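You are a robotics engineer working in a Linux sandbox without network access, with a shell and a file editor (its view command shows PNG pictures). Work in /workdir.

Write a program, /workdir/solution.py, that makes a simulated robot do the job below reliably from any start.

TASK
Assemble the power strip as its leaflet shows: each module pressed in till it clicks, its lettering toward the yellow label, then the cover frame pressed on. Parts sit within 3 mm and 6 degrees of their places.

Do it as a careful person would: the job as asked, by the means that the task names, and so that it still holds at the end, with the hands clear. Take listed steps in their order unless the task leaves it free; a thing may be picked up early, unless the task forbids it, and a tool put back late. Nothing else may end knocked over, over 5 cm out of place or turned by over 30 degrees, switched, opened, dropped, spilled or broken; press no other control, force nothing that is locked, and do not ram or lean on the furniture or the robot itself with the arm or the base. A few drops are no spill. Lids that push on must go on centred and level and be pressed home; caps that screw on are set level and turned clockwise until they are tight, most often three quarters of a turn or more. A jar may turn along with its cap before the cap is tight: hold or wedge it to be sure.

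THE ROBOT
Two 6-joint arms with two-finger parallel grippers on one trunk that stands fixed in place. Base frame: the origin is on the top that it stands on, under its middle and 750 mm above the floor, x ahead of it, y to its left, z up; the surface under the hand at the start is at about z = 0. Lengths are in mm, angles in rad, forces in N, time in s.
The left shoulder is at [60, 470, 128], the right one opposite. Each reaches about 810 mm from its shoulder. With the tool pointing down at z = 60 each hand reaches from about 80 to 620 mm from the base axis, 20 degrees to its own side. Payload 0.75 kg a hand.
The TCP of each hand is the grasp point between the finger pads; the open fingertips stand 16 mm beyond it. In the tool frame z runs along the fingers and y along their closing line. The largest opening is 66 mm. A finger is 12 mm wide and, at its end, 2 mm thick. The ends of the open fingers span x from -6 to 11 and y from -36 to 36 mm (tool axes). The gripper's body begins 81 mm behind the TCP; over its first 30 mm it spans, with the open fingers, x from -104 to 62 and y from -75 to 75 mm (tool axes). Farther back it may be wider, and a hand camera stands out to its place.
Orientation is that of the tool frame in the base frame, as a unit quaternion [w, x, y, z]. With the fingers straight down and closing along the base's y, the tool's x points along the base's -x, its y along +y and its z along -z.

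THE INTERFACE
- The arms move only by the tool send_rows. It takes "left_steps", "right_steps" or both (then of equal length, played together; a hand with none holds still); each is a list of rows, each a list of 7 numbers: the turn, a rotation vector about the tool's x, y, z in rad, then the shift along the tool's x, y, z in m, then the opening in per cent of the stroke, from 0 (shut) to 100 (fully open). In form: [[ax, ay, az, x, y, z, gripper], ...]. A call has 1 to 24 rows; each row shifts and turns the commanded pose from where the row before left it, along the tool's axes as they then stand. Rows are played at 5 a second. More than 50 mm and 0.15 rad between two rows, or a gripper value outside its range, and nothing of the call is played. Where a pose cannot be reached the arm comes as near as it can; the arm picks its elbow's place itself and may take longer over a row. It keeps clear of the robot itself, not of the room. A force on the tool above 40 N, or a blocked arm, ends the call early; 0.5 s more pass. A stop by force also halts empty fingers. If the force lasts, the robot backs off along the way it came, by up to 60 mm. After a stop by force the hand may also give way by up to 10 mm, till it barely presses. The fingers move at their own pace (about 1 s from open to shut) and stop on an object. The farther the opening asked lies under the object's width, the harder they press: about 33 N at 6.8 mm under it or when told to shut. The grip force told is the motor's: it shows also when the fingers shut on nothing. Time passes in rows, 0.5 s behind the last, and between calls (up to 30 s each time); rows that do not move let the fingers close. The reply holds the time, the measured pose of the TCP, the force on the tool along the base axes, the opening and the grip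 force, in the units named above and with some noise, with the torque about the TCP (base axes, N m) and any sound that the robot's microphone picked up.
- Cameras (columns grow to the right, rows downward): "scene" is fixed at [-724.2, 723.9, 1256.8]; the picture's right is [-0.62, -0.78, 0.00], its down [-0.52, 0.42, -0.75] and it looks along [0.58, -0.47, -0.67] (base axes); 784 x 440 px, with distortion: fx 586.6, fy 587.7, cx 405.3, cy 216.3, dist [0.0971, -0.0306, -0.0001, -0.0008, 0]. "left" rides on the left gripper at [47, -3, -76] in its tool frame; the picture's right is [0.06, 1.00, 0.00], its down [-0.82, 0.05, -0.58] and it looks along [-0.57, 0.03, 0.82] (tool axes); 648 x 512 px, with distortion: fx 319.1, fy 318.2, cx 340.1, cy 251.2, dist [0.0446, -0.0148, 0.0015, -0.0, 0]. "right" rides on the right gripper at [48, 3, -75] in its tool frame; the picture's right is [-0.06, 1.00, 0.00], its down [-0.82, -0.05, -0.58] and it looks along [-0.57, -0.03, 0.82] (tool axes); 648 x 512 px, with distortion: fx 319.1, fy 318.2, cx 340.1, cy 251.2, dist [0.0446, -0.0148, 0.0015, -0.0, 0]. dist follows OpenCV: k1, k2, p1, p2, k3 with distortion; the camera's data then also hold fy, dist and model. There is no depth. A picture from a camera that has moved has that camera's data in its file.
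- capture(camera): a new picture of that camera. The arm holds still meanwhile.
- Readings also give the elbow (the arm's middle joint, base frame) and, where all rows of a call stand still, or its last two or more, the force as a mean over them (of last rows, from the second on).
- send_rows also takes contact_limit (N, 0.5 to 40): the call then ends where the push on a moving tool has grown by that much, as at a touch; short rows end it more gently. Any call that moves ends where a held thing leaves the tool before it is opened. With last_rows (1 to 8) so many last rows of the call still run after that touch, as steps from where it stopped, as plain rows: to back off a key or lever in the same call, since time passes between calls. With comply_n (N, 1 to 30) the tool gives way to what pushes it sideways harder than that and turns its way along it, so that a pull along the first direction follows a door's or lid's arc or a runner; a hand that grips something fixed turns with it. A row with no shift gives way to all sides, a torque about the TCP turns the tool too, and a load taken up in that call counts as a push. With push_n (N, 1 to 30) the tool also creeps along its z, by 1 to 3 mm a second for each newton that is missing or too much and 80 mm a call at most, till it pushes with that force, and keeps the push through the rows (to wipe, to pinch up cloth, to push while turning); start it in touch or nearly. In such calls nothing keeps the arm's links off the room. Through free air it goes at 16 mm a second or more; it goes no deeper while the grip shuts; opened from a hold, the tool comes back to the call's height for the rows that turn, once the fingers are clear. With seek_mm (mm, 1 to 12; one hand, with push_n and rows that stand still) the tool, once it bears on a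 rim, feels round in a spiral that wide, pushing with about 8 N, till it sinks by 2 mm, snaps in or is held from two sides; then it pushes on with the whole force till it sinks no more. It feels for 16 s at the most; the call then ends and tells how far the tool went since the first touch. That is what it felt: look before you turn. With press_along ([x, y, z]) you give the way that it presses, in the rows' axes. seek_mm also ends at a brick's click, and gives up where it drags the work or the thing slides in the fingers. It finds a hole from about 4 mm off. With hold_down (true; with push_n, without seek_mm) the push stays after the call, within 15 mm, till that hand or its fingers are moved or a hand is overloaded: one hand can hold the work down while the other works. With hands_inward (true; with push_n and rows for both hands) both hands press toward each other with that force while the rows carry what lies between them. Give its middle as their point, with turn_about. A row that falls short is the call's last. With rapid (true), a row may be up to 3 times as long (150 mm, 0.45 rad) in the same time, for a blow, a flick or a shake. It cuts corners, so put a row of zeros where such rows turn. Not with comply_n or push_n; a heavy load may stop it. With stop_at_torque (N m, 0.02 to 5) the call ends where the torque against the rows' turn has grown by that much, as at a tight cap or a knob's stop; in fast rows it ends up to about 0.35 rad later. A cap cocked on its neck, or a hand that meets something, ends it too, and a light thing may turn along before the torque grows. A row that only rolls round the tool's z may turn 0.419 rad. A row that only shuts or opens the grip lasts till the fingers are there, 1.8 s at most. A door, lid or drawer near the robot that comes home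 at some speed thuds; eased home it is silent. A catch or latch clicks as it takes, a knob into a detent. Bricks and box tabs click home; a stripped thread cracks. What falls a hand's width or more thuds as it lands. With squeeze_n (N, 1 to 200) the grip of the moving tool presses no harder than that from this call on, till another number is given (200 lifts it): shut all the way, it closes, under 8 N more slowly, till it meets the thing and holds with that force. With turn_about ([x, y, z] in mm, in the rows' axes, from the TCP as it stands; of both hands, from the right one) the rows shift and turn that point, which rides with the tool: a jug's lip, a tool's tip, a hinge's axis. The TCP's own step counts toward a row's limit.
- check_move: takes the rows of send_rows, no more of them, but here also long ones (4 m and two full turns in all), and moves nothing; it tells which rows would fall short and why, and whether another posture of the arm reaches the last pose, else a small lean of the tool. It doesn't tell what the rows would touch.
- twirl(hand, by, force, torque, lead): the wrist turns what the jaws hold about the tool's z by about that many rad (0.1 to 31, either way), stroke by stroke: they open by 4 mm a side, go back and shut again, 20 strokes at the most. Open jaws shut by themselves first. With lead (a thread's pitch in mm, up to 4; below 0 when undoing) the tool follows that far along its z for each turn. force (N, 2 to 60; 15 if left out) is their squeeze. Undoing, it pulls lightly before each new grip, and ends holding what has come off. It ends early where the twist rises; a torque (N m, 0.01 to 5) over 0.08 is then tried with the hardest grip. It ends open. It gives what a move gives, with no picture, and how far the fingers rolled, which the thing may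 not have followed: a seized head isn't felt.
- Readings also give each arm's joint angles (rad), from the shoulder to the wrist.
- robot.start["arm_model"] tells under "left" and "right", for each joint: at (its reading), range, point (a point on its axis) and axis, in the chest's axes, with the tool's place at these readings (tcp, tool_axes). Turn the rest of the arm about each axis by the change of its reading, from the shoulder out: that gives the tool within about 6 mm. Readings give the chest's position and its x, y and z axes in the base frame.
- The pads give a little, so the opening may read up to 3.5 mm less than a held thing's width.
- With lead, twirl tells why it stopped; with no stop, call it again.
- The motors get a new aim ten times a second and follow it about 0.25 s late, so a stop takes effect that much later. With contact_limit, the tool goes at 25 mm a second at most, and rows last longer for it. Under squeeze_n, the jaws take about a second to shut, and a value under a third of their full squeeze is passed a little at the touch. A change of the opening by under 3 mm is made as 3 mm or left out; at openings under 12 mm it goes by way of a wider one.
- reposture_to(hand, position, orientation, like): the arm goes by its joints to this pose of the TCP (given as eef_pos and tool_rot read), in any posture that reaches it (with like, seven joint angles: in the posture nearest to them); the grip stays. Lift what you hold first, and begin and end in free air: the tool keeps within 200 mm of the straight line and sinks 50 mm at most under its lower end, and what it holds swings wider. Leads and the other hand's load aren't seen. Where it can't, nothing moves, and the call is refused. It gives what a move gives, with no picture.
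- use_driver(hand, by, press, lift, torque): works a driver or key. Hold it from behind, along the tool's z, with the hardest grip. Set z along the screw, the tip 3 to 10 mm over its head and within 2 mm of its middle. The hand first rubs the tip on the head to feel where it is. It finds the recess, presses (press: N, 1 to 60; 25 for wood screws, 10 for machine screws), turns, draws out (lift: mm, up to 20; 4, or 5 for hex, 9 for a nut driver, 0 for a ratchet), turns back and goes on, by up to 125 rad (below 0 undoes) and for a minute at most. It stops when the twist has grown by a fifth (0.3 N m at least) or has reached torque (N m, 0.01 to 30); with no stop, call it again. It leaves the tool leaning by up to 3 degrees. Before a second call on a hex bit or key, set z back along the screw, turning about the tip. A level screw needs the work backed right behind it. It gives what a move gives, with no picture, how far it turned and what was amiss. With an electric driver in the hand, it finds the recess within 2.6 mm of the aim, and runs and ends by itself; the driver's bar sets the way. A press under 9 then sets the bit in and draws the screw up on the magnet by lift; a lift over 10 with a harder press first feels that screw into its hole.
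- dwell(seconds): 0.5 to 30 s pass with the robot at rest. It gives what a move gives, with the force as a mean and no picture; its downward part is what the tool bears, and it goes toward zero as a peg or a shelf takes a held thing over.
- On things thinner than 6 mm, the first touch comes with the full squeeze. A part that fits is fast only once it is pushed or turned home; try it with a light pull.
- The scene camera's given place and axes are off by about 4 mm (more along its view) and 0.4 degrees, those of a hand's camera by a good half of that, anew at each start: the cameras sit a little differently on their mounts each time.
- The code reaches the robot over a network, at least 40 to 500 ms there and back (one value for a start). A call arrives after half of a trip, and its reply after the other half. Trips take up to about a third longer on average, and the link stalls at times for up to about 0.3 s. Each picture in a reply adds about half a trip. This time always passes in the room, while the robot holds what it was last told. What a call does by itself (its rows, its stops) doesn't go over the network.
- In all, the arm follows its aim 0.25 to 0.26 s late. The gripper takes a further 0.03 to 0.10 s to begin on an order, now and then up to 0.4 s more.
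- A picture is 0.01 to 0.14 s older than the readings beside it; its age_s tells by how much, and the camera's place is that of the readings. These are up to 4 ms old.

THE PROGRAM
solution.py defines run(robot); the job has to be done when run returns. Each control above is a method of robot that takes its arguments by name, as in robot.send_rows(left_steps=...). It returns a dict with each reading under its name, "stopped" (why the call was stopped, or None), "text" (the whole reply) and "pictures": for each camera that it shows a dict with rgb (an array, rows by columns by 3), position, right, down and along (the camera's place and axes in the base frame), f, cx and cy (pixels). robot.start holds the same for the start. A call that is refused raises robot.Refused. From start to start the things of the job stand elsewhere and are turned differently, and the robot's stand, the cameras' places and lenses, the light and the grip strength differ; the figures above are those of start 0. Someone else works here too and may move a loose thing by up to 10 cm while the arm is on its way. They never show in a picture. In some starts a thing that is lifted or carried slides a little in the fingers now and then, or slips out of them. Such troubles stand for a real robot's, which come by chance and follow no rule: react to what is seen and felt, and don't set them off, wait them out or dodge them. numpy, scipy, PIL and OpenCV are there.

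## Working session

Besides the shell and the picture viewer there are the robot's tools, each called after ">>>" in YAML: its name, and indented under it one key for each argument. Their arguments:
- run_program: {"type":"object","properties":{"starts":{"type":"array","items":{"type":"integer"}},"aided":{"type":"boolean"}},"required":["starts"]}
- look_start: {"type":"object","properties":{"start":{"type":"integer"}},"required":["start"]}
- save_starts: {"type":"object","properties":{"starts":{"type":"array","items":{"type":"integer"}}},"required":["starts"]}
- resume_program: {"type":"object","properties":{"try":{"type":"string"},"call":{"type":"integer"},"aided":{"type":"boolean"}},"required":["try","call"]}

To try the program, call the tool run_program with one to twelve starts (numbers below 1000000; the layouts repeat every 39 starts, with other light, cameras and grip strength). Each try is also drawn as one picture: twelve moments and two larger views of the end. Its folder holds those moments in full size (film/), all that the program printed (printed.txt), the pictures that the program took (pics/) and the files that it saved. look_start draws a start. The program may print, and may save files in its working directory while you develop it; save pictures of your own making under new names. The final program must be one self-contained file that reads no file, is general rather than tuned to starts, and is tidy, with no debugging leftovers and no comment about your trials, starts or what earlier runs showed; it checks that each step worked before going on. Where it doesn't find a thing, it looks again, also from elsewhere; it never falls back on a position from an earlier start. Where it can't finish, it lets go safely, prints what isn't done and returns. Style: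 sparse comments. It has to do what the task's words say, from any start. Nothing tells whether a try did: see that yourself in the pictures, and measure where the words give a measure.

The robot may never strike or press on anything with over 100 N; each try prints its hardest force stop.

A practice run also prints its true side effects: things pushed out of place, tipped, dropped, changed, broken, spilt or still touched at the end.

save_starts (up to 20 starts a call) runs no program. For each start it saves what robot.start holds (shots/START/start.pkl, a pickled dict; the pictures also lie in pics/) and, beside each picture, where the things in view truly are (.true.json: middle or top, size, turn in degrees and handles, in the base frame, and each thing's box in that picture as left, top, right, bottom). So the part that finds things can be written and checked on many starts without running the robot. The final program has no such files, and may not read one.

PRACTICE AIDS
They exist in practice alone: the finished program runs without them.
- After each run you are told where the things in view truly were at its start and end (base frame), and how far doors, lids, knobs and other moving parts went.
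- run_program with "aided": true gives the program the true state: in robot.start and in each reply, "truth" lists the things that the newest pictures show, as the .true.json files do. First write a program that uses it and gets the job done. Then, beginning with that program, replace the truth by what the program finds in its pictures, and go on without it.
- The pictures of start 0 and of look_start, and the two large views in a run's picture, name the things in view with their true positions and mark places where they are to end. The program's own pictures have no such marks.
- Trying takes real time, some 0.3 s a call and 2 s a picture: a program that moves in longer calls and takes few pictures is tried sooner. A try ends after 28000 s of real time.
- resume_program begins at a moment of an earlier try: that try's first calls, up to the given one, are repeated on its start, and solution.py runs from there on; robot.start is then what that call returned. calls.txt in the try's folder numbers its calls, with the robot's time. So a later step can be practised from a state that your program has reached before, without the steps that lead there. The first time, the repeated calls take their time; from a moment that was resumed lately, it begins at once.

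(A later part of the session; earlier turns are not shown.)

```bash
cd /workdir; cat src/a_geom.py src/b_model.py src/c_view.py
```

```text
"""Assemble the modular power strip: sockets, charger, data modules, then the cover frame.

The hand cameras fit edge models to the parts. Those fits also calibrate the arms' joint offsets
as the work goes on. Lengths are in mm; poses are 4x4 matrices.
"""
import functools
import itertools
import re

import cv2
import numpy as np
from scipy.sparse.csgraph import dijkstra

# The leaflet's layout in the housing's frame. The yellow label and the lettering face -y.
BAYS = [('white', -94.0), ('white', -48.0), ('orange', -2.0), ('white', 44.0), ('blue', 79.5), ('blue', 104.5)]
ORDER = ['white', 'orange', 'blue']
SIZE = {'white': (42, 42, 26), 'orange': (42, 42, 26), 'blue': (21, 42, 26),
        'housing': (248, 58, 30), 'cover': (248, 58, 12)}
PLAY, BAY_DEPTH = 0.7, 14.0
# Marks on a module's face: x0, x1, y0, y1, shade, whether its edges are sharp.
MARKS = {'white': [(-7.4, -5.2, -9, -1, -1, True), (5.2, 7.4, -9, -1, -1, True),
                   (-2.5, 2.5, 6.5, 11.5, -1, False), (-13, 13, -16.5, -12, -0.25, False)],
         'orange': [(-6.5, 6.5, -2.5, 2.5, -1, True), (-6.5, 6.5, 7.5, 12.5, -1, True),
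                    (-5.7, 5.7, 0, 1.8, 0, False), (-5.7, 5.7, 10, 11.8, 0, False),
                    (-8.5, 8.5, -16.5, -12, 0.6, False)],
         'blue': [(-5.75, 5.75, 2, 10.7, -1, False), (-2.5, 2.5, 10.7, 14, -1, False),
                  (-7.7, 7.7, -17, -12.5, 0.8, False)]}
LEAFLET_WIDTH, LEAFLET_HEIGHT, LEAFLET_LEAN, LEAFLET_DEPTH = 420.0, 265.0, 134.0, 193.0

# A finger's outline in the tool frame (y from the pad outward): the tip's corners and two edges.
FINGER = np.array([[8.2, 0.6, 17.6], [-1.7, 0.1, 16.3], [-25.2, 6.6, -48.6], [17.9, 21.8, -31.0]])
TIP = np.array([3.0, 0.0, 16.5])
STROKE = 66.0
EYE = np.eye(4)


class Failed(Exception):
    """A step did not work; the caller may try again."""


def pose(rotation=None, position=(0, 0, 0)):
    T = np.eye(4)
    if rotation is not None:
        T[:3, :3] = rotation
    T[:3, 3] = position
    return T


def shift(x, y, z):
    return pose(None, (x, y, z))


def from_vec(v):
    return pose(cv2.Rodrigues(np.array(v[:3], float))[0], v[3:])


def to_vec(T):
    return np.r_[cv2.Rodrigues(T[:3, :3].copy())[0].ravel(), T[:3, 3]]


def turn(axis, degrees):
    return from_vec(np.eye(6)['xyz'.index(axis)] * np.radians(degrees))


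def inv(T):
    return pose(T[:3, :3].T, -T[:3, :3].T @ T[:3, 3])


def apply(T, points):
    return np.asarray(points) @ T[:3, :3].T + T[:3, 3]


def adjoint(T):
    A = np.kron(np.eye(2), T[:3, :3])
    A[3:, :3] = np.cross(T[:3, 3], T[:3, :3].T).T
    return A


def quaternion_pose(q, position):
    q = np.array(q, float) / np.linalg.norm(q)
    K = np.cross(q[1:], np.eye(3)).T
    return pose(np.eye(3) + 2 * q[0] * K + 2 * K @ K, position)


def angle(T):
    return np.degrees(np.arccos(np.clip((np.trace(T[:3, :3]) - 1) / 2, -1, 1)))


def distance(A, B):
    return np.linalg.norm(A[:3, 3] - B[:3, 3])


def raised(T, height):
    return shift(0, 0, height) @ T


def up_axis(T):
    return int(np.argmax(abs(T[2, :3])))


def levelled(T):
    """The nearest pose that has one of its axes vertical."""
    k = up_axis(T)
    correction = from_vec(np.r_[np.cross(T[:3, k] * np.sign(T[2, k]), [0, 0, 1]), 0, 0, 0])
    R = correction[:3, :3] @ T[:3, :3]
    return pose(R, T[:3, 3])


def pointing_down(x, y, z, yaw, tilt=0.0):
    """A tool pose; yaw 0 has the camera on the -x side, and a positive tilt lifts the camera."""
    return shift(x, y, z) @ turn('z', yaw) @ turn('y', 180 + tilt)


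def corners(size):
    return np.array(list(itertools.product((-0.5, 0.5), repeat=3))) * size


def spread(degrees, mm):
    return np.diag(np.r_[np.radians(np.ones(3) * degrees), np.ones(3) * mm] ** 2)


def ramp(values, zero, one):
    return np.clip((values - zero) / (one - zero), 0, 1)


def resting(kind, T):
    """The pose set down on the table, on the face that is lowest."""
    T = levelled(T)
    T[2, 3] = SIZE[kind][up_axis(T)] / 2
    return T


def seat(bay):
    """Where the module of that bay, or the cover (None), ends up in the housing's frame."""
    top = SIZE['housing'][2] / 2
    if bay is None:
        return shift(0, 0, top + SIZE['cover'][2] / 2)
    kind, x = BAYS[bay]
    return shift(x, 0, top - BAY_DEPTH + SIZE[kind][2] / 2)


class Model:
    """Points along a part's edges. An edge is (from, to, normal, other normal, role, darker side)."""

    def __init__(self, edges, step, solids=()):
        rows, roles = [], []
        for a, b, n1, n2, role, dark in edges:
            a, b = np.array(a, float), np.array(b, float)
            length = np.linalg.norm(b - a)
            n = max(1, int((length - 1.5) / step))
            for t in 0.75 + (np.arange(n) + 0.5) / n * (length - 1.5):
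                rows.append([a + (b - a) * t / length, (b - a) / length, n1, n2, dark])
                roles.append(role)
        self.points, self.along, self.n1, self.n2, self.dark = np.array(rows, float).transpose(1, 0, 2)
        self.outline, self.fold = np.array(roles) == 'outline', np.array(roles) == 'fold'
        self.step = step
        self.solids = np.array(solids, float).reshape(-1, 2, 3)

    def facing(self, eye):
        sight = eye - self.points
        sight /= np.linalg.norm(sight, axis=1)[:, None]
        a, b = (sight * self.n1).sum(1), (sight * self.n2).sum(1)
        shown = np.select([self.outline, self.fold], [(a > 0) != (b > 0), np.minimum(a, b) > 0.2], np.maximum(a, b) > 0.15)
        return shown & ~behind(eye, self.points, self.solids)


def behind(eye, points, boxes):
    """Which points one of the boxes (low corner, high corner) hides from the eye."""
    d = (eye - points)[:, None] + 1e-9
    a = (boxes[:, 0] + 0.15 - points[:, None]) / d
    b = (boxes[:, 1] - 0.15 - points[:, None]) / d
    near, far = np.minimum(a, b).max(2), np.maximum(a, b).min(2)
    return ((near < far) & (far > 0) & (near < 1)).any(1)


UP, NONE = (0, 0, 1), (0, 0, 0)
SIDES = np.array([(0, -1, 0), (1, 0, 0), (0, 1, 0), (-1, 0, 0)], float)


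def ring(x0, x1, y0, y1, z):
    return np.array([(x0, y0, z), (x1, y0, z), (x1, y1, z), (x0, y1, z)], float)


def ring_edges(ring_, shade=0):
    return [(ring_[i], ring_[(i + 1) % 4], UP, UP, 'line', SIDES[i] * shade) for i in range(4)]


def wall_edges(top, outward, depth):
    """The upper and lower edges of four walls, which look darker than what lies beside them."""
    edges, drop = [], np.array([0, 0, depth])
    for a, b, normal in zip(top, np.roll(top, -1, 0), SIDES * outward):
        edges.append((a, b, UP, normal, 'line', -np.array(UP)))
        if depth:
            edges.append((a - drop, b - drop, normal, normal, 'line', UP))
    return edges


def module_rings(kind, bottom=2.0, top=0.7):
    x, y, z = np.array(SIZE[kind]) / 2
    return [ring(c - x, x - c, c - y, y - c, h) for c, h in ((bottom, -z), (0, bottom - z), (0, z - top), (top, z))]


def module_edges(kind, marked):
    """A chamfered box; without marks it is the same whichever way up it lies."""
    rings = module_rings(kind) if marked else module_rings(kind, 0.8, 0.8)
    edges = []
    for i, j in ((0, 1), (1, 2), (2, 3), (3, 0)):
        normals = [[-np.array(UP), (SIDES[s] - UP) * 0.707, SIDES[s], (SIDES[s] + UP) * 0.707, UP] for s in (i, j)]
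        edges += [(r[i], r[j], normals[0][k], normals[0][k + 1], 'outline', NONE) for k, r in enumerate(rings)]
        edges += [(rings[1][j], rings[2][j], SIDES[i], SIDES[j], role, NONE) for role in ('outline', 'fold')]
        for middle, face in (((rings[0] + rings[1]) / 2, -np.array(UP)), ((rings[2] + rings[3]) / 2, UP)):
            edges.append((middle[i], middle[j], SIDES[i], face, 'fold', NONE))
    for x0, x1, y0, y1, shade, sharp in MARKS[kind] if marked else ():
        if sharp:
            edges += ring_edges(ring(x0, x1, y0, y1, SIZE[kind][2] / 2), shade)
    return edges


@functools.cache
def strip_model(kind, filled=()):
    """The housing or the cover: a bar with one opening per module. filled: the bays that hold theirs."""
    x, y, z = np.array(SIZE[kind]) / 2
    inner = SIZE['white'][1] / 2 + PLAY
    spans = [(c - SIZE[k][0] / 2 - PLAY, c + SIZE[k][0] / 2 + PLAY) for k, c in BAYS]
    walls = np.r_[-x, np.ravel(spans), x].reshape(-1, 2)
    solids = [((a, -y, -z), (b, y, z)) for a, b in walls] + [((-x, -y, -z), (x, -inner, z)), ((-x, inner, -z), (x, y, z))]
    edges = wall_edges(ring(-x, x, -y, y, z), 1, 2 * z)
    for a, b in spans:
        edges += wall_edges(ring(a, b, -inner, inner, z), -1, 2 * z if kind == 'cover' else 0)
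    if kind == 'housing':
        floor = z - BAY_DEPTH
        solids.append(((-x, -y, -z), (x, y, floor)))
        for (_, c), side in itertools.product(BAYS, (-9, 9)):
            edges += ring_edges(ring(c - 6.15, c + 6.15, side - 1.65, side + 1.65, floor + 0.55), 1)
    for bay in filled:
        module, centre = BAYS[bay][0], seat(bay)[:3, 3]
        half = np.array(SIZE[module]) / 2 - 0.3
        solids.append((centre - half, centre + half))
        edges += [(centre + a, centre + b, *rest) for a, b, *rest in module_edges(module, True) if min(a[2], b[2]) > 0]
    return Model(edges, 2.5, solids)


def finger_outline(gap, side):
    return (FINGER + [0, gap / 2, 0]) * [1, side, 1]


def finger_model(gap):
    edges = []
    for side in (-1, 1):
        f = finger_outline(gap, side)
        edges += [(f[a], f[b], (1, 0, -1), (1, 0, -1), 'line', (f.mean(0) - f[a]) / 30)
                  for a, b in ((0, 1), (1, 2), (0, 3))]
    return Model(edges, 1.5)


MODELS = {kind: Model(module_edges(kind, True), 1.5) for kind in ORDER}
BLANKS = {kind: Model(module_edges(kind, False), 1.5) for kind in ORDER}


class Fit:
    """A part's pose in the camera's frame, its information matrix and the share of edges found."""

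    def __init__(self, seen, information, quality, count):
        self.seen, self.information, self.quality, self.count = seen, information, quality, count
        self.merit = quality * count ** 0.15


class View:
    def __init__(self, picture):
        self.rgb = np.asarray(picture['rgb'])
        self.focal = np.array([picture['f'], picture.get('fy', picture['f'])], float)
        self.centre = np.array([picture['cx'], picture['cy']], float)
        self.dist = np.array(picture.get('dist', np.zeros(5)), float)
        u, _, v = np.linalg.svd(np.c_[picture['right'], picture['down'], picture['along']])
        self.read = pose(u @ v, picture['position'])
        self.height, self.width = self.rgb.shape[:2]
        self.image = cv2.GaussianBlur(np.sqrt(self.rgb.astype(np.float32) / 255 + 0.02), (0, 0), 0.7)
        self.noise = np.median(np.linalg.norm(np.diff(self.image[::4], axis=1), axis=2))
        self.mask = np.zeros((self.height, self.width), np.uint8)

    @property
    def camera(self):
        return self.arm.linkage.forward(self.q + self.arm.offsets) @ self.arm.mount

    def project(self, points):
        xy = points[..., :2] / np.maximum(points[..., 2:], 1)
        x, y = xy[..., 0], xy[..., 1]
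        r = np.minimum(x * x + y * y, 2.2)
        k1, k2, p1, p2, k3 = self.dist
        g = 1 + r * (k1 + r * (k2 + r * k3))
        return np.stack([x * g + 2 * p1 * x * y + p2 * (r + 2 * x * x),
                         y * g + p1 * (r + 2 * y * y) + 2 * p2 * x * y], -1) * self.focal + self.centre

    def rays(self, pixels):
        flat = (np.array(pixels, float).reshape(-1, 1, 2) - self.centre) / self.focal
        flat = cv2.undistortPoints(flat, np.eye(3), self.dist).reshape(-1, 2)
        return np.c_[flat, np.ones(len(flat))]

    def onto_plane(self, camera, pixels, height):
        d = self.rays(pixels) @ camera[:3, :3].T
        return camera[:3, 3] + d * ((height - camera[2, 3]) / np.minimum(d[:, 2], -0.02))[:, None]

    @staticmethod
    def sample(image, pixels):
        grid = pixels.astype(np.float32).reshape(len(pixels), -1, 2)
        values = cv2.remap(image, grid, None, cv2.INTER_LINEAR, borderMode=cv2.BORDER_REPLICATE)
        return values.reshape(pixels.shape[:-1] + image.shape[2:])

    def shows(self, points):
        """Which points (camera frame) lie in the picture and clear of the fingers."""
        p = self.project(points)
        limit = np.array([self.width - 1, self.height - 1])
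        inside = ((p > 3) & (p < limit - 3)).all(-1) & (points[..., 2] > 20)
        p = np.clip(p, 0, limit).astype(int)
        return inside & (self.mask[p[..., 1], p[..., 0]] == 0)

    def mask_fingers(self, tool, gap):
        self.mask[:] = 0
        for side in (-1, 1):
            f = finger_outline(gap, side)
            near, far, far_end, near_end = self.project(apply(tool, f))
            outline = [near, far, far_end, far + (far_end - far) * 3, (self.centre[0] + side * 900, 1200),
                       near + (near_end - near) * 4, near_end]
            cv2.fillPoly(self.mask, [np.round(outline).astype(np.int32)], 1)
        self.mask = cv2.dilate(self.mask, np.ones((9, 9), np.uint8))

    def tones(self):
        """Per pixel, how much it looks like the table and like each kind of module (0 to 1)."""
        log = np.log(cv2.GaussianBlur(self.rgb.astype(np.float32), (0, 0), 1.2) + 8)
        tone = np.dstack([log.mean(2), log[..., 2] - log[..., :2].mean(2), log[..., 0] - log[..., 1]])
        table = tone[::4, ::4][self.mask[::4, ::4] == 0]
        table = table[(table[:, 0] > np.percentile(table[:, 0], 80) - 0.5) & (table[:, 2] < np.median(table[:, 2]) + 0.15)]
        table = table[abs(table[:, 1] - np.percentile(table[:, 1], 20)) < 0.04]
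        light, cool, red = (tone - np.median(table, 0)).transpose(2, 0, 1)
        return {'table': ramp(cool, 0.18, 0.09) * ramp(light, -0.85, -0.6) * ramp(red, 0.25, 0.15),
                'white': ramp(cool, 0.07, 0.16) * ramp(cool, 0.55, 0.4) * ramp(light, -0.75, -0.5),
                'pale': ramp(cool, 0.07, 0.16) * ramp(cool, 0.55, 0.4) * ramp(light, -0.45, -0.25),
                'orange': ramp(red, 0.15, 0.35) * ramp(cool, -0.1, -0.3),
                'blue': ramp(cool, 0.42, 0.62) * ramp(red, -0.12, -0.26)}

    def visible(self, model, seen, others):
        """others: boxes (pose in the camera's frame, size) that may hide the model."""
        points = apply(seen, model.points)
        ok = model.facing(inv(seen)[:3, 3]) & self.shows(points)
        for box, size in others:
            half = np.array(size) / 2
            ok &= ~behind(inv(box)[:3, 3], apply(inv(box), points), np.array([[-half, half]]))
        return np.flatnonzero(ok)

    def profiles(self, model, seen, index, reach):
        """Edge strength across each model point, in steps of half a pixel."""
        points = model.points[index]
        at = self.project(apply(seen, points))
        along = self.project(apply(seen, points + model.along[index])) - at
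        density = np.minimum(np.linalg.norm(along, axis=1) * model.step / 4, 1)
        along /= np.linalg.norm(along, axis=1)[:, None] + 1e-9
        normal = np.c_[-along[:, 1], along[:, 0]]
        darker = np.sign(((self.project(apply(seen, points + model.dark[index])) - at) * normal).sum(1))
        sight = inv(seen)[:3, 3] - points
        darker *= (sight * model.n2[index]).sum(1) > 0.1 * np.linalg.norm(sight, axis=1)
        offsets = np.arange(-reach - 1, reach + 1.1, 0.5)
        grid = (at[:, None, None] + offsets[:, None, None] * normal[:, None, None]
                + np.array([-1.5, 0, 1.5])[:, None] * along[:, None, None])
        line = self.sample(self.image, grid).mean(2)
        step = line[:, 2:] - line[:, :-2]
        strength = np.linalg.norm(step, axis=2) * (step.sum(2) * darker[:, None] <= 0)
        return at, normal, offsets[1:-1], strength, density

    def jacobian(self, seen, points, normal):
        p = apply(seen, points)
        n = normal * self.focal / p[:, 2:]
        g = np.c_[n, -(n * p[:, :2]).sum(1) / p[:, 2]] @ seen[:3, :3]
        return np.c_[np.cross(points, g), g]

    def search(self, model, seen, others, reach, axis):
        """The best of a grid of shifts, turns about one of the model's axes, and distances."""
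        index = self.visible(model, seen, others)
        if len(index) < 12:
            return seen
        index = index[::1 + len(index) // 200]
        at, normal, offsets, strength, _ = self.profiles(model, seen, index, reach + 10)
        around = cv2.blur(strength, (15, 1))
        score = cv2.blur(strength / (strength + around + 2 * self.noise + 0.005), (3, 1))
        pivot = model.points[index].mean(0)
        J = self.jacobian(seen, model.points[index], normal) @ adjoint(shift(*pivot))
        centre = apply(seen, pivot)
        moves = np.zeros((6, 4))
        moves[3:, :3] = seen[:3, :3].T @ np.c_[np.eye(3)[:, :2] * centre[2] / self.focal, centre]
        moves[axis, 3] = 1
        moves[:, 2:] /= np.percentile(abs(J @ moves[:, 2:]), 90, axis=0) + 1e-6
        slide, bend = np.arange(-reach, reach + 0.1, 1 + reach // 12), np.linspace(-1, 1, 5) * min(reach / 2, 5)
        grid = np.stack(np.meshgrid(slide, slide, bend, bend), -1).reshape(-1, 4).astype(np.float32)
        column = np.rint((grid @ (J @ moves).T.astype(np.float32) - offsets[0]) * 2).astype(np.int32)
        total = score[np.arange(len(index)), np.clip(column, 0, len(offsets) - 1)].mean(1)
        best = grid[np.argmax(total - 0.01 * (grid ** 2).sum(1) / reach ** 2)]
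        return seen @ shift(*pivot) @ from_vec(moves @ best) @ shift(*-pivot)

    def track(self, model, seen, covariance, reach=0, others=(), axis=2):
        """Fit the model's edges, starting up to reach pixels away from them."""
        start, prior = seen, np.linalg.inv(covariance)
        if reach:
            seen = self.search(model, seen, others, reach, axis)
        for radius in (4, 3, 2, 2):
            index = self.visible(model, seen, others)
            if len(index) < 12:
                return Fit(seen, np.zeros((6, 6)), 0.0, len(index))
            at, normal, offsets, strength, density = self.profiles(model, seen, index, radius)
            left, middle, right = strength[:, :-2], strength[:, 1:-1], strength[:, 2:]
            merit = ((middle >= left) & (middle > right)) * np.sqrt(np.minimum(middle, 0.06)) \
                * np.exp(-(offsets[1:-1] / radius) ** 2)
            peak = np.arange(len(index)), merit.argmax(1)
            a, b, c = left[peak], middle[peak], right[peak]
            found = offsets[1:-1][peak[1]] + 0.25 * np.clip((a - c) / np.minimum(a - 2 * b + c, -1e-9), -1, 1)
            trust = np.clip((b - 1.5 * self.noise - 0.003) / 0.025, 0, 1) * (merit[peak] > 0)
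            target, points, scale = at + found[:, None] * normal, model.points[index], radius / 4
            for _ in range(3):
                error = ((target - self.project(apply(seen, points))) * normal).sum(1)
                J = self.jacobian(seen, points, normal)
                weight = 0.3 * density * trust / (scale ** 2 + error ** 2)
                information = J.T @ (J * weight[:, None])
                gradient = J.T @ (weight * error) - prior @ to_vec(inv(start) @ seen)
                seen = seen @ from_vec(np.linalg.solve(information + prior, gradient))
        tolerance = np.hypot(0.7, 0.25 * self.focal[0] / np.median(apply(seen, points)[:, 2]))
        return Fit(seen, information, np.mean(np.exp(-(error / tolerance) ** 2) * (trust > 0.1)), len(index))

    def face_match(self, kind, seen):
        """How well the module's face shows its marks there (0 to 1); None if that face is out of sight."""
        x, y, z = np.array(SIZE[kind]) / 2
        gx, gy = np.meshgrid(np.arange(2 - x, x - 1.9, 0.5), np.arange(2 - y, y - 1.9, 0.5))
        points = apply(seen, np.stack([gx, gy, np.full_like(gx, z)], -1))
        centre, shown = apply(seen, (0, 0, z)), self.shows(points)
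        mm_per_pixel = centre[2] / self.focal[0]
        slant = -centre @ seen[:3, 2] / np.linalg.norm(centre)
        if slant < 0.25 or mm_per_pixel / slant > 2.5 or shown.mean() < 0.75:
            return None
        marks = np.zeros(gx.shape, np.float32)
        for x0, x1, y0, y1, shade, _ in MARKS[kind]:
            marks[(gx >= x0) & (gx <= x1) & (gy >= y0) & (gy <= y1)] = shade
        grey = self.sample(self.image, self.project(points)).mean(2)
        a, b = (cv2.GaussianBlur(m, (0, 0), s) - cv2.GaussianBlur(m, (0, 0), 12)
                for m, s in ((grey / grey.mean(), 2), (marks, np.hypot(2, 2.5 * mm_per_pixel / slant))))
        a, b = a[shown], b[shown]
        return float(np.mean(a * b) / (b.std() * np.hypot(a.std(), 0.02)))
```

```bash
cd /workdir; cat src/d_arm.py src/e_space.py
```

```text
UPPER_ARM, FOREARM, HAND = np.array([59.5, 0.0, 300.0]), 300.0, 199.6
JOINT_LOW = np.array([-3.0, -1.75, 0.56, -2.9, 0.3, -2.92])
JOINT_HIGH = np.array([3.0, 1.18, 2.9, 2.9, 2.1, 2.92])
HALF_SLACK = np.array([1.5, 11, 7, 2.5, 2.5, 2.5]) / 1000
STIFFNESS = np.array([300, 340, 360, 80, 150, 30])  # N m per rad
RESOLUTION = np.array([1.2, 1.2, 1.5, 2.5, 2.5, 2.5]) / 1000


def spins(axis, angles):
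    i, j = (axis + 1) % 3, (axis + 2) % 3
    T = np.zeros(np.shape(angles) + (4, 4)) + EYE
    T[..., i, i] = T[..., j, j] = np.cos(angles)
    T[..., j, i] = np.sin(angles)
    T[..., i, j] = -T[..., j, i]
    return T


class Linkage:
    """An arm's kinematics, for one posture or many at once."""
    AXES = (2, 1, 1, 2, 1, 2)

    def __init__(self, shoulder):
        self.shoulder = np.array(shoulder, float)
        self.links = [shift(*shoulder), EYE, shift(*UPPER_ARM), shift(0, 0, FOREARM), EYE, EYE]

    def frames(self, q):
        frames, T = [], EYE
        for k, axis in enumerate(self.AXES):
            T = T @ self.links[k] @ spins(axis, np.asarray(q)[..., k])
            frames.append(T)
        return frames + [T @ shift(0, 0, HAND)]

    def forward(self, q):
        return self.frames(q)[-1]

    def inverse(self, tool):
        w = tool[..., :3, 3] - HAND * tool[..., :3, 2] - self.shoulder
        upper, kink = np.linalg.norm(UPPER_ARM), np.arctan2(UPPER_ARM[0], UPPER_ARM[2])
        bend = np.arccos(np.clip(((w * w).sum(-1) - upper ** 2 - FOREARM ** 2) / (2 * upper * FOREARM), -1, 1))
        swing = np.arctan2(w[..., 1], w[..., 0])
        lean = (np.arctan2(np.hypot(w[..., 0], w[..., 1]), w[..., 2])
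                - np.arctan2(FOREARM * np.sin(bend), upper + FOREARM * np.cos(bend)))
        M = spins(1, -lean - bend) @ spins(2, -swing) @ tool
        return np.stack([swing, lean - kink, bend + kink, np.arctan2(M[..., 1, 2], M[..., 0, 2]),
                         np.arccos(np.clip(M[..., 2, 2], -1, 1)), np.arctan2(M[..., 2, 1], -M[..., 2, 0])], -1)

    def twists(self, q):
        """Each joint's motion (turn, shift) in the base frame."""
        frames = self.frames(q)
        axes = np.array([T[:3, axis] for T, axis in zip(frames, self.AXES)])
        return np.c_[axes, np.cross([T[:3, 3] for T in frames[:6]], axes)].T


class Arm:
    """One arm. q are its readings; adding the offsets gives the true joint angles."""

    def __init__(self, robot, side):
        start = robot.start
        self.robot, self.side, self.sign = robot, side, 1 if side == 'left' else -1
        self.linkage = Linkage(np.add(start['chest position'], start['arm_model'][side]['point'][1]))
        self.offsets, self.lag, self.opening = np.zeros(6), np.zeros(6), 100.0
        self.clicks, self.trouble = 0, []
        self.read(start)
        self.given_mount = inv(self.linkage.forward(self.q)) @ View(start['pictures'][side]).read
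        self.mount = self.given_mount

    def read(self, reply):
        side = self.side
        self.q = self.linkage.inverse(quaternion_pose(reply[side + '_tool_rot'], reply[side + '_eef_pos']))
        self.gap, self.grip = reply[side + '_finger_gap'], reply[side + '_grip_force']
        self.force, self.text = np.array(reply.get(side + '_mean force', reply[side + '_force'])), reply['text']
        self.clicks += len(re.findall('snap|click', ''.join(re.findall('heard:.*', reply['text']))))

    @property
    def tool(self):
        return self.linkage.forward(self.q + self.offsets)

    def posture(self, tool):
        return self.linkage.inverse(tool) - self.offsets

    @staticmethod
    def allows(q):
        return ((q >= JOINT_LOW) & (q <= JOINT_HIGH)).all(-1)

    def send(self, rows):
        for k in range(0, len(rows), 24):
            steps = [[float(v) for v in row] + [self.opening] for row in rows[k:k + 24]]
            reply = self.robot.send_rows(**{self.side + '_steps': steps})
            self.read(reply)
            if reply['stopped']:
                return reply['stopped']
        return None

    def play(self, aims):
        poses, rows = self.linkage.forward(np.array(aims)), []
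        for a, b in zip(poses, poses[1:]):
            v = to_vec(inv(a) @ b)
            parts = int(max(np.linalg.norm(v[:3]) / 0.148, np.linalg.norm(v[3:]) / 49)) + 1
            rows += [np.r_[v[:3], v[3:] @ from_vec(v * k / parts)[:3, :3] / 1000] / parts for k in range(parts)]
        stopped = self.send(rows + [np.zeros(6)] * 2)
        self.lag = np.zeros(6) if stopped else aims[-1] - self.q
        return stopped

    def follow(self, postures, touch=False):
        """Play postures; a joint that reverses is first taken through its slack."""
        path = np.vstack([self.q, postures])
        lag, aims = np.clip(self.lag, -HALF_SLACK, HALF_SLACK), [self.q + self.lag]
        for previous, q in zip(path, path[1:]):
            step = np.where(abs(q - previous) > RESOLUTION / 2, q - previous, path[-1] - path[0])
            lag = np.where(abs(step) > RESOLUTION, np.sign(step) * HALF_SLACK, lag)
            aims.append(q + lag)
        stopped = self.play(aims)
        if not (stopped or touch):
            self.lag = np.where(abs(self.q - path[0]) > 2 * RESOLUTION, lag + np.clip(self.lag - lag, -0.003, 0.003) / 2,
                                np.clip(self.lag, -HALF_SLACK, HALF_SLACK))
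        return stopped

    def bear(self, force):
        """Steer the force on the fingertips toward a purely upward one of that size."""
        twists = self.linkage.twists(self.q)
        levers = (twists[3:].T + np.cross(twists[:3].T, apply(self.linkage.forward(self.q), TIP))) / 1000
        aim = self.q + self.lag
        return self.play([aim, aim + levers @ ((self.force - [0, 0, force]) * [0.6, 0.6, 1]) / STIFFNESS])

    def swing(self, q):
        """The postures on the way to q, all joints moving evenly."""
        samples = self.linkage.forward(np.linspace(self.q, q, 6))
        steps = [to_vec(inv(a) @ b) for a, b in zip(samples, samples[1:])]
        count = int(5 * max(max(np.linalg.norm(v[:3]) / 0.135, np.linalg.norm(v[3:]) / 42) for v in steps)) + 1
        return np.linspace(self.q, q, count + 1)[1:]

    def line(self, target, pace):
        """The postures on a straight way to the tool pose, pace mm apart."""
        start = self.tool
        v = to_vec(inv(start) @ target)
        count = int(max(np.linalg.norm(v[:3]) / 0.1, np.linalg.norm(v[3:]) / pace)) + 1
        return self.posture(np.array([start @ from_vec(v * (k + 1) / count) for k in range(count)]))

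    def set_gap(self, gap):
        self.opening = float(np.clip(100 * gap / STROKE, 0, 100))
        self.play([self.q + self.lag])

    def look(self):
        view = View(self.robot.capture(camera=self.side)['pictures'][self.side])
        view.arm, view.gap = self, self.gap
        view.q = self.linkage.inverse(view.read @ inv(self.given_mount))
        self.q, self.lag = view.q, self.lag + self.q - view.q
        view.mask_fingers(inv(self.mount), self.gap)
        return view


class Solid:
    """A box, its upright edges rounded by the radius."""

    def __init__(self, where, size, radius=0.0):
        self.inverse, self.half, self.radius = inv(where), np.array(size) / 2, radius
        self.centre, self.bound = where[:3, 3], np.linalg.norm(self.half) + radius

    def distance(self, points):
        d = abs(apply(self.inverse, points)) - self.half
        across = np.linalg.norm(np.maximum(d[..., :2], 0), axis=-1) + np.minimum(d[..., :2].max(-1), 0) - self.radius
        return np.hypot(np.maximum(across, 0), np.maximum(d[..., 2], 0)) + np.minimum(np.maximum(across, d[..., 2]), 0)


def robot_solids(arms):
    """The camera mast and the arms' bases."""
    solids = [Solid(EYE, (0, 0, 130), 52), Solid(EYE, (0, 0, 230), 34),
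              Solid(shift(0, 0, 100) @ turn('y', -18) @ shift(0, 0, 300), (0, 0, 600), 22)]
    for arm in arms:
        base = shift(*arm.linkage.shoulder[:2], 0)
        solids += [Solid(base, (0, 0, 30), 104), Solid(base, (0, 0, 330), 62)]
    return solids


def leaflet_solid(foot):
    """foot: the middle of the leaflet's lower edge, with x pointing behind it."""
    length, thick = np.hypot(LEAFLET_HEIGHT, LEAFLET_LEAN), 120
    face = foot @ turn('y', np.degrees(np.arctan2(LEAFLET_LEAN, LEAFLET_HEIGHT)))
    return Solid(face @ shift(thick / 2 - 3, 0, length / 2), (thick, LEAFLET_WIDTH + 10, length + 6))


def hand_spheres(gap):
    """Rows of x, y, z, radius in the tool frame."""
    spheres = [(45, 0, -92, 28), (-82, 0, -125, 36), (-45, 0, -135, 32)] + [(0, 0, z, 42) for z in (-135, -168, -200)]
    spheres += [(x, y, z, 5) for x in (-25, 25) for y in np.linspace(-75, 75, 7) for z in (-81, -111)]
    for side, up in itertools.product((-1, 1), (0, 5, 11, 18, 26, 36, 47, 60, 72, 85)):
        low, high, outer = max(-2 - 0.37 * up, -28), min(8.5 + 0.27 * up, 28), min(2 + 0.43 * up, 24)
        spheres += [(x, side * (gap / 2 + y), TIP[2] - up, up / 25)
                    for x in (low, high) for y in ((0.1 * up, outer) if up < 20 else (outer,))]
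    return np.array(spheres)


def load_spheres(held, size):
    axes = [np.linspace(-s / 2, s / 2, int(s / 18) + 2) for s in size]
    points = np.array([p for p in itertools.product(*axes) if (abs(np.array(p)) * 2 > np.array(size) - 0.1).sum() > 1])
    return np.c_[apply(held, points), np.zeros(len(points))]


def clearance(arm, postures, spheres, solids, table=True):
    """For each posture, how far hand and forearm stay from the solids and the table (60 mm at most)."""
    frames = arm.linkage.frames(np.reshape(postures, (-1, 6)) + arm.offsets)
    tool, elbow = frames[-1], frames[2]
    forearm = np.array([(0, 0, z, 38) for z in np.linspace(0, FOREARM, 8)[:-1]])
    points = np.concatenate([s[:, :3] @ T[:, :3, :3].transpose(0, 2, 1) + T[:, None, :3, 3]
                             for T, s in ((tool, spheres), (elbow, forearm))], 1)
    radii = np.r_[spheres[:, 3], forearm[:, 3]]
    room = np.minimum((points[..., 2] - radii).min(1) if table else np.full(len(points), 60), 60.0)
    for solid in solids:
        near = np.nonzero(((points - solid.centre) ** 2).sum(2) < (solid.bound + radii + 60) ** 2)
        np.minimum.at(room, near[0], solid.distance(points[near]) - radii[near[1]])
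    return room


def find_route(arm, goal, spheres, solids, margin=14.0):
    """Postures to swing through to reach the goal, the shortest clear way; None if there is none."""
    start = arm.q
    ends = clearance(arm, [start, goal], spheres, solids)

    def clear(a, b):
        path = np.linspace(a, b, int(abs(b - a) @ [600, 500, 400, 250, 250, 130] / 20) + 3)
        needed = np.minimum(margin, np.minimum(*(end - 2 + 60 * abs(path - q).sum(1)
                                                 for end, q in zip(ends, (start, goal)))))
        return (clearance(arm, path, spheres, solids) > needed).all()

    if clear(start, goal):
        return [goal]
    tools = [raised(arm.linkage.forward(q + arm.offsets), rise) for q in (start, goal) for rise in (40, 100, 180)]
    stops = [arm.posture(T) for T in tools]
    for x, y, z in itertools.product((150, 230, 310), (-60, 70, 200, 330), (140, 240)):
        stop = arm.posture(pointing_down(x, y * arm.sign, z, 0))
        stops += [np.r_[stop[:5], roll] for roll in (start[5], goal[5])]
    stops = np.array(stops)
    stops = stops[arm.allows(stops) & (clearance(arm, stops, spheres, solids) > margin)]
    nodes = np.vstack([start, goal, stops])
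    cost = (abs(nodes[:, None] - nodes) * [3, 3, 2, 1, 1, 0.5]).sum(2) + 0.5
    checked = set()
    for _ in range(150):
        previous = dijkstra(cost, indices=0, return_predecessors=True)[1]
        if previous[1] < 0:
            break
        chain = [1]
        while chain[0]:
            chain.insert(0, previous[chain[0]])
        for a, b in zip(chain, chain[1:]):
            if (a, b) not in checked and not clear(nodes[a], nodes[b]):
                cost[a, b] = cost[b, a] = np.inf
                break
            checked.add((a, b))
        else:
            return list(nodes[chain[1:]])
    return None
```

```bash
cd /workdir; cat src/f_find.py src/g_calibrate.py
```

```text
CELL = 3.0
PLAN_X, PLAN_Y = np.meshgrid(np.arange(-180, 700, CELL), np.arange(-660, 660, CELL), indexing='ij')
LOOSE = spread(4, 15)
LYING = [EYE, turn('y', 90), turn('x', 90)]


@functools.cache
def symmetries(kind):
    """The turns that leave the part's shape as it is."""
    if kind not in ORDER:
        return [EYE]
    return [turn('x', a) @ turn('z', b) for a in (0, 180) for b in range(0, 360, 180 if kind == 'blue' else 90)]


def from_above(view, camera, height):
    """The table as the view shows it on the plan's grid: 1 for bare, -1 for covered, 0 for unseen."""
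    points = apply(inv(camera), np.dstack([PLAN_X, PLAN_Y, np.full_like(PLAN_X, height)]))
    shown = view.shows(points) & (np.linalg.norm(points, axis=2) < 2 * (camera[2, 3] - height))
    return (2 * view.sample(view.tones['table'], view.project(points)) - 1).astype(np.float32) * shown


def best_match(plan, zones, yaws, span):
    """Where the plan best fits zones: functions of a thing's x and y, with their signs and weights."""
    rows, columns = np.nonzero(plan)
    if not len(rows):
        return 0, EYE
    crop = np.s_[rows.min():rows.max() + 1, columns.min():columns.max() + 1]
    gx, gy = np.mgrid[-span:span + 1:CELL, -span:span + 1:CELL]
    best = 0, EYE
    for yaw in yaws:
        c, s = np.cos(np.radians(yaw)), np.sin(np.radians(yaw))
        score = 1
        for zone, sign, weight in zones:
            kernel = zone(c * gx + s * gy, c * gy - s * gx).astype(np.float32)
            response = cv2.filter2D(plan[crop], -1, kernel * (sign / kernel.sum()), borderType=cv2.BORDER_CONSTANT)
            score = score * np.maximum(response, 0) ** weight
        score = cv2.blur(score, (3, 3))
        at = np.unravel_index(score.argmax(), score.shape)
        if score[at] > best[0]:
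            best = score[at], shift(PLAN_X[crop][at], PLAN_Y[crop][at], 0) @ turn('z', yaw)
    return best


def within(x, y, length, width):
    return (abs(x) <= length / 2) & (abs(y) <= width / 2)


STRIP_ZONES = {
    'housing': [(lambda x, y: within(x, y, 254, 62), -1, 1),
                (lambda x, y: within(x, y, 320, 116) & ~within(x, y, 262, 74), 1, 1)],
    'cover': [(lambda x, y: within(x, y, 250, 59) & ~within(x, y, 232, 43), -1, 1),
              (lambda x, y: within(x, y, 290, 90) & ~within(x, y, 258, 68), 1, 0.5),
              (lambda x, y: within(x, y, 220, 26), 1, 0.5)]}


def find_strip(view, camera, kind, model, others=()):
    """The fit of the housing or the cover where the view best shows such a bar; None if it shows none."""
    height = SIZE[kind][2] / 2
    score, where = best_match(from_above(view, camera, height), STRIP_ZONES[kind], range(0, 180, 5), 171)
    if score < 0.08:
        return None
    fits = []
    for scale in (1.0, 0.95, 1.05):
        seen = inv(camera) @ raised(where, height)
        seen[:3, 3] *= scale
        for _ in range(3):
            fit = view.track(model, seen, LOOSE, 14, others)
            fits.append(view.track(model, fit.seen, LOOSE, 0, others))
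            seen = fits[-1].seen @ turn('z', 180)
        if max(fit.quality for fit in fits) > 0.85:
            break
    return max(fits, key=lambda fit: fit.merit)


def find_leaflet(plan):
    """The middle of the leaflet's foot, a long straight edge of the bare table that faces the robot."""
    half = LEAFLET_WIDTH / 2
    zones = [(lambda x, y: within(x - 45, y, 90, LEAFLET_WIDTH), -1, 1),
             (lambda x, y: within(x - 9, y, 18, LEAFLET_WIDTH), -1, 1),
             (lambda x, y: within(x + 10, y, 18, LEAFLET_WIDTH), 1, 1),
             (lambda x, y: within(x - 20, abs(y) - half - 16, 80, 30), 1, 0.3)]
    return best_match(plan * (PLAN_X > 150), zones, range(-30, 31), 264)


def outline(view, kind, seen, only=slice(None)):
    points = corners(np.array(SIZE[kind]) - 0.8)[only]
    return cv2.convexHull(view.project(apply(seen, points)).astype(np.float32))[:, 0]


def fill(shape, polygon):
    return cv2.fillConvexPoly(np.zeros(shape, np.uint8), np.round(polygon * 8).astype(np.int32), 1, shift=3) > 0


def find_modules(view, camera, kind, taken=(), others=()):
    """Fits for the blobs of the module's colour that lie on the table; taken: outlines to pass over."""
    mask = (view.tones[kind] > 0.5) & (view.mask == 0)
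    for polygon in taken:
        mask &= ~fill(mask.shape, polygon)
    pixel = view.focal[0] / camera[2, 3]

    def disc(mm):
        return cv2.getStructuringElement(cv2.MORPH_ELLIPSE, (int(mm * pixel) | 1,) * 2)

    mask = cv2.morphologyEx(mask.astype(np.uint8), cv2.MORPH_CLOSE, disc(3))
    cv2.drawContours(mask, [c for c in cv2.findContours(mask, cv2.RETR_LIST, cv2.CHAIN_APPROX_SIMPLE)[0]
                            if cv2.contourArea(c) < (15 * pixel) ** 2], -1, 1, -1)
    count, labels, stats, centres = cv2.connectedComponentsWithStats(cv2.morphologyEx(mask, cv2.MORPH_OPEN, disc(11)))
    fits = []
    for k in range(1, count):
        x, y, w, h, area = stats[k]
        depth = apply(inv(camera), view.onto_plane(camera, centres[k], 13))[0, 2]
        if not (250 < area * (depth / view.focal[0]) ** 2 < 5000 and depth < 2 * camera[2, 3]):
            continue
        pad = int(14 * pixel)
        origin = np.maximum([x - pad, y - pad], 0)
        crop = np.s_[origin[1]:y + h + pad, origin[0]:x + w + pad]
        blob, shown = labels[crop] == k, view.mask[crop] == 0
        rim = shown & (cv2.dilate(blob.astype(np.uint8), disc(22)) > cv2.dilate(blob.astype(np.uint8), disc(7)))
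        if not rim.any() or view.tones['table'][crop][rim].mean() < 0.35:
            continue
        guesses = []
        for lying, yaw, whole in itertools.product(LYING, range(0, 180, 10), {True, kind != 'white'}):
            where = resting(kind, turn('z', yaw) @ lying)
            where[:3, 3] = view.onto_plane(camera, centres[k], where[2, 3])[0]
            polygon = outline(view, kind, inv(camera) @ where, whole | (apply(lying, corners(1))[:, 2] > 0))
            moments = cv2.moments(polygon)
            offset = centres[k] - np.array([moments['m10'], moments['m01']]) / moments['m00']
            drawn = fill(blob.shape, polygon + offset - origin) & shown
            where[:3, 3] = view.onto_plane(camera, centres[k] + offset, where[2, 3])[0]
            guesses.append(((drawn & blob).sum() / (drawn | blob).sum(), (up_axis(where), whole), where))
        guesses.sort(key=lambda guess: guess[0])
        for overlap, (axis, _), where in {guess[1]: guess for guess in guesses}.values():
            if overlap > max(0.62, guesses[-1][0] - 0.1):
                fits.append(view.track(BLANKS[kind], inv(camera) @ where, spread(2, 10), 6, others, axis))
    return fits


def find_face(view, kind, seen, others=()):
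    """The fit of a module turned the way that shows its marks; None if they cannot be told."""
    trials = []
    for way in symmetries(kind):
        if view.face_match(kind, seen @ way) is not None:
            fit = view.track(MODELS[kind], seen @ way, spread(1.5, 4), 0, others)
            trials.append((view.face_match(kind, fit.seen) or 0, fit))
    trials.sort(key=lambda trial: -trial[0])
    if len(trials) > 1 and trials[0][0] > 0.35 and trials[0][0] > trials[1][0] + 0.12:
        return trials[0][1]
    return None


def blocks(kind):
    """The boxes (centre, size) that a part is made of."""
    if kind in ORDER:
        return [(np.zeros(3), np.array(SIZE[kind]))]
    return [((a + b) / 2, b - a) for a, b in strip_model(kind).solids]


def shadow(kind, where, eye, span):
    """The part as it shows from the eye on the plane through its middle; the sides of a pale part count less."""
    image = np.zeros((2 * span + 1,) * 2, np.float32)
    upward = [corners(1)[:, k] * where[2, k] > 0.25 for k in range(3)]
    for only, weight in [(slice(None), 1 if kind in ('orange', 'blue') else 0.3)] + [(u, 1) for u in upward if u.any()]:
        for centre, size in blocks(kind):
            rays = apply(where, centre + corners(size)[only]) - eye
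            points = (eye + rays * (where[2, 3] - eye[2]) / rays[:, 2:] - where[:3, 3])[:, 1::-1] / CELL + span
            cv2.fillConvexPoly(image, cv2.convexHull(np.rint(points * 8).astype(np.int32)), weight, shift=3)
    return image


def match_shadows(clues, kind, middle, turns, reach):
    """For each turn, the score and the pose near the middle at which the part best covers the clues of all views."""
    span = int(np.linalg.norm(SIZE[kind]) * 0.65 / CELL)
    wide = span + int((reach + 30) / CELL)
    plane = middle + CELL * np.moveaxis(np.mgrid[-wide:wide + 1, -wide:wide + 1, :1][..., 0], 0, -1)
    spots = np.mgrid[-reach:reach + 1:CELL, -reach:reach + 1:CELL, 6:70:5].reshape(3, -1).T + middle * [1, 1, 0]
    scores = np.zeros((len(turns), len(spots)), np.float32)
    for view, clue in clues:
        eye, points = view.camera[:3, 3], apply(inv(view.camera), plane)
        plan = view.sample(clue, view.project(points)) * view.shows(points)
        cells = (eye + (spots - eye) * (middle[2] - eye[2]) / (spots[:, 2:] - eye[2]) - middle)[:, :2] / CELL
        cells = tuple(np.clip(np.rint(cells).astype(int) + wide - span, 0, 2 * (wide - span)).T)
        for score, way in zip(scores, turns):
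            score += cv2.matchTemplate(plan, shadow(kind, shift(*middle) @ way, eye, span), cv2.TM_CCORR)[cells]
    for score, way in zip(scores, turns):
        score[spots[:, 2] < abs(way[2, :3]) @ SIZE[kind] / 2 - 5] = -np.inf
    return [(score.max(), shift(*spots[score.argmax()]) @ way) for score, way in zip(scores, turns)]


def find_strays(clues, kind, near):
    """Likely poses of a part that may lie anyhow, on or against other things.

    clues: views, each with a picture that is 1 where the part's colour is unexplained and -1 where it is absent.
    """
    def best(middle, turns, reach):
        return sorted(match_shadows(clues, kind, np.r_[middle[:2], 36], turns, reach), key=lambda match: -match[0])

    step = 15 if kind in ORDER else 4
    score, rough = best(near, [turn('z', yaw) for yaw in range(0, 180, step)], 150)[0]
    if score < 20:
        return []
    if kind in ORDER:
        level, yaws, pitches, rolls = EYE, range(0, 360, 15), range(0, 91, 15), range(-75, 91, 15)
    else:
        level, yaws, pitches, rolls = pose(rough[:3, :3]), np.arange(-6, 7, 3), range(-20, 21, 5), range(-45, 46, 15)
        yaws = np.r_[yaws, yaws + 180]
    turns = [level @ turn('z', a) @ turn('y', b) @ turn('x', c) for a, b, c in itertools.product(yaws, pitches, rolls)]
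    found = []
    for _, where in best(rough[:3, 3], turns, 24):
        if all(angle(inv(other @ way) @ where) > 1.4 * step for other in found for way in symmetries(kind)):
            found.append(where)
            if len(found) == 12:
                break
    return found


OFFSET_SPREAD = np.radians([1.5, 1.0, 1.0, 2.5, 2.5, 3.0])
PLAY_OF_JOINTS = spread(0.25, 0.6)


def fit_mount(view):
    """Where the camera sits on the hand, from the fingers' outline; None if that is unclear."""
    mask, view.mask = view.mask, np.zeros_like(view.mask)
    fits = [view.track(finger_model(view.gap), inv(shift(0, 0, z) @ view.arm.given_mount), spread(0.3, 3), 28)
            for z in (0, -4, 4, -8, 8)]
    view.mask = mask
    best = max(fits, key=lambda fit: fit.quality)
    return inv(best.seen) if best.quality > 0.8 else None


class Landmark:
    """A place where a part lies or lay on the table."""

    def __init__(self, kind, where):
        self.kind, self.pose, self.sightings = kind, resting(kind, where), []

    def add(self, view, fit):
        ray = adjoint(inv(fit.seen))[:, 3:] @ fit.seen[:3, 3] * (0.012 if self.kind in ORDER else 0.002)
        doubt = adjoint(inv(fit.seen)) @ PLAY_OF_JOINTS @ adjoint(inv(fit.seen)).T + np.outer(ray, ray)
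        if self.kind in ORDER:
            doubt += spread(2, 0.3)
        self.sightings.append((view.arm, view.q, fit.seen, fit.information @ np.linalg.inv(np.eye(6) + doubt @ fit.information)))


def calibrate(arms, landmarks, rounds=2):
    """Adjust the arms' joint offsets and the landmarks till the sightings agree."""
    size = 12 + 3 * len(landmarks)
    prior = np.r_[np.tile(OFFSET_SPREAD ** -2.0, 2), np.tile([1e-2, 1e-6, 1e-6], len(landmarks))]
    for left in range(rounds)[::-1]:
        H = np.diag(prior)
        g = np.r_[-prior[:12] * np.r_[arms[0].offsets, arms[1].offsets], np.zeros(size - 12)]
        for k, mark in enumerate(landmarks):
            to_part = adjoint(inv(mark.pose))
            slide = to_part @ adjoint(shift(*mark.pose[:3, 3]))[:, 2:5]
            for arm, q, seen, weight in mark.sightings:
                error = to_vec(inv(mark.pose) @ arm.linkage.forward(q + arm.offsets) @ arm.mount @ seen)
                J = np.c_[-to_part @ arm.linkage.twists(q + arm.offsets), slide]
                J_weight = J.T @ weight / (1 + error @ weight @ error / (12 * 4 ** max(left - 1, 0)))
                index = np.r_[6 * arms.index(arm) + np.arange(6), 12 + 3 * k + np.arange(3)]
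                H[np.ix_(index, index)] += J_weight @ J
                g[index] += J_weight @ error
        step = np.linalg.solve(H, g)
        for k, arm in enumerate(arms):
            arm.offsets = arm.offsets + step[6 * k:6 * k + 6]
        for mark, (yaw, x, y) in zip(landmarks, step[12:].reshape(-1, 3)):
            mark.pose = pose(spins(2, yaw)[:3, :3] @ mark.pose[:3, :3], mark.pose[:3, 3] + [x, y, 0])
```

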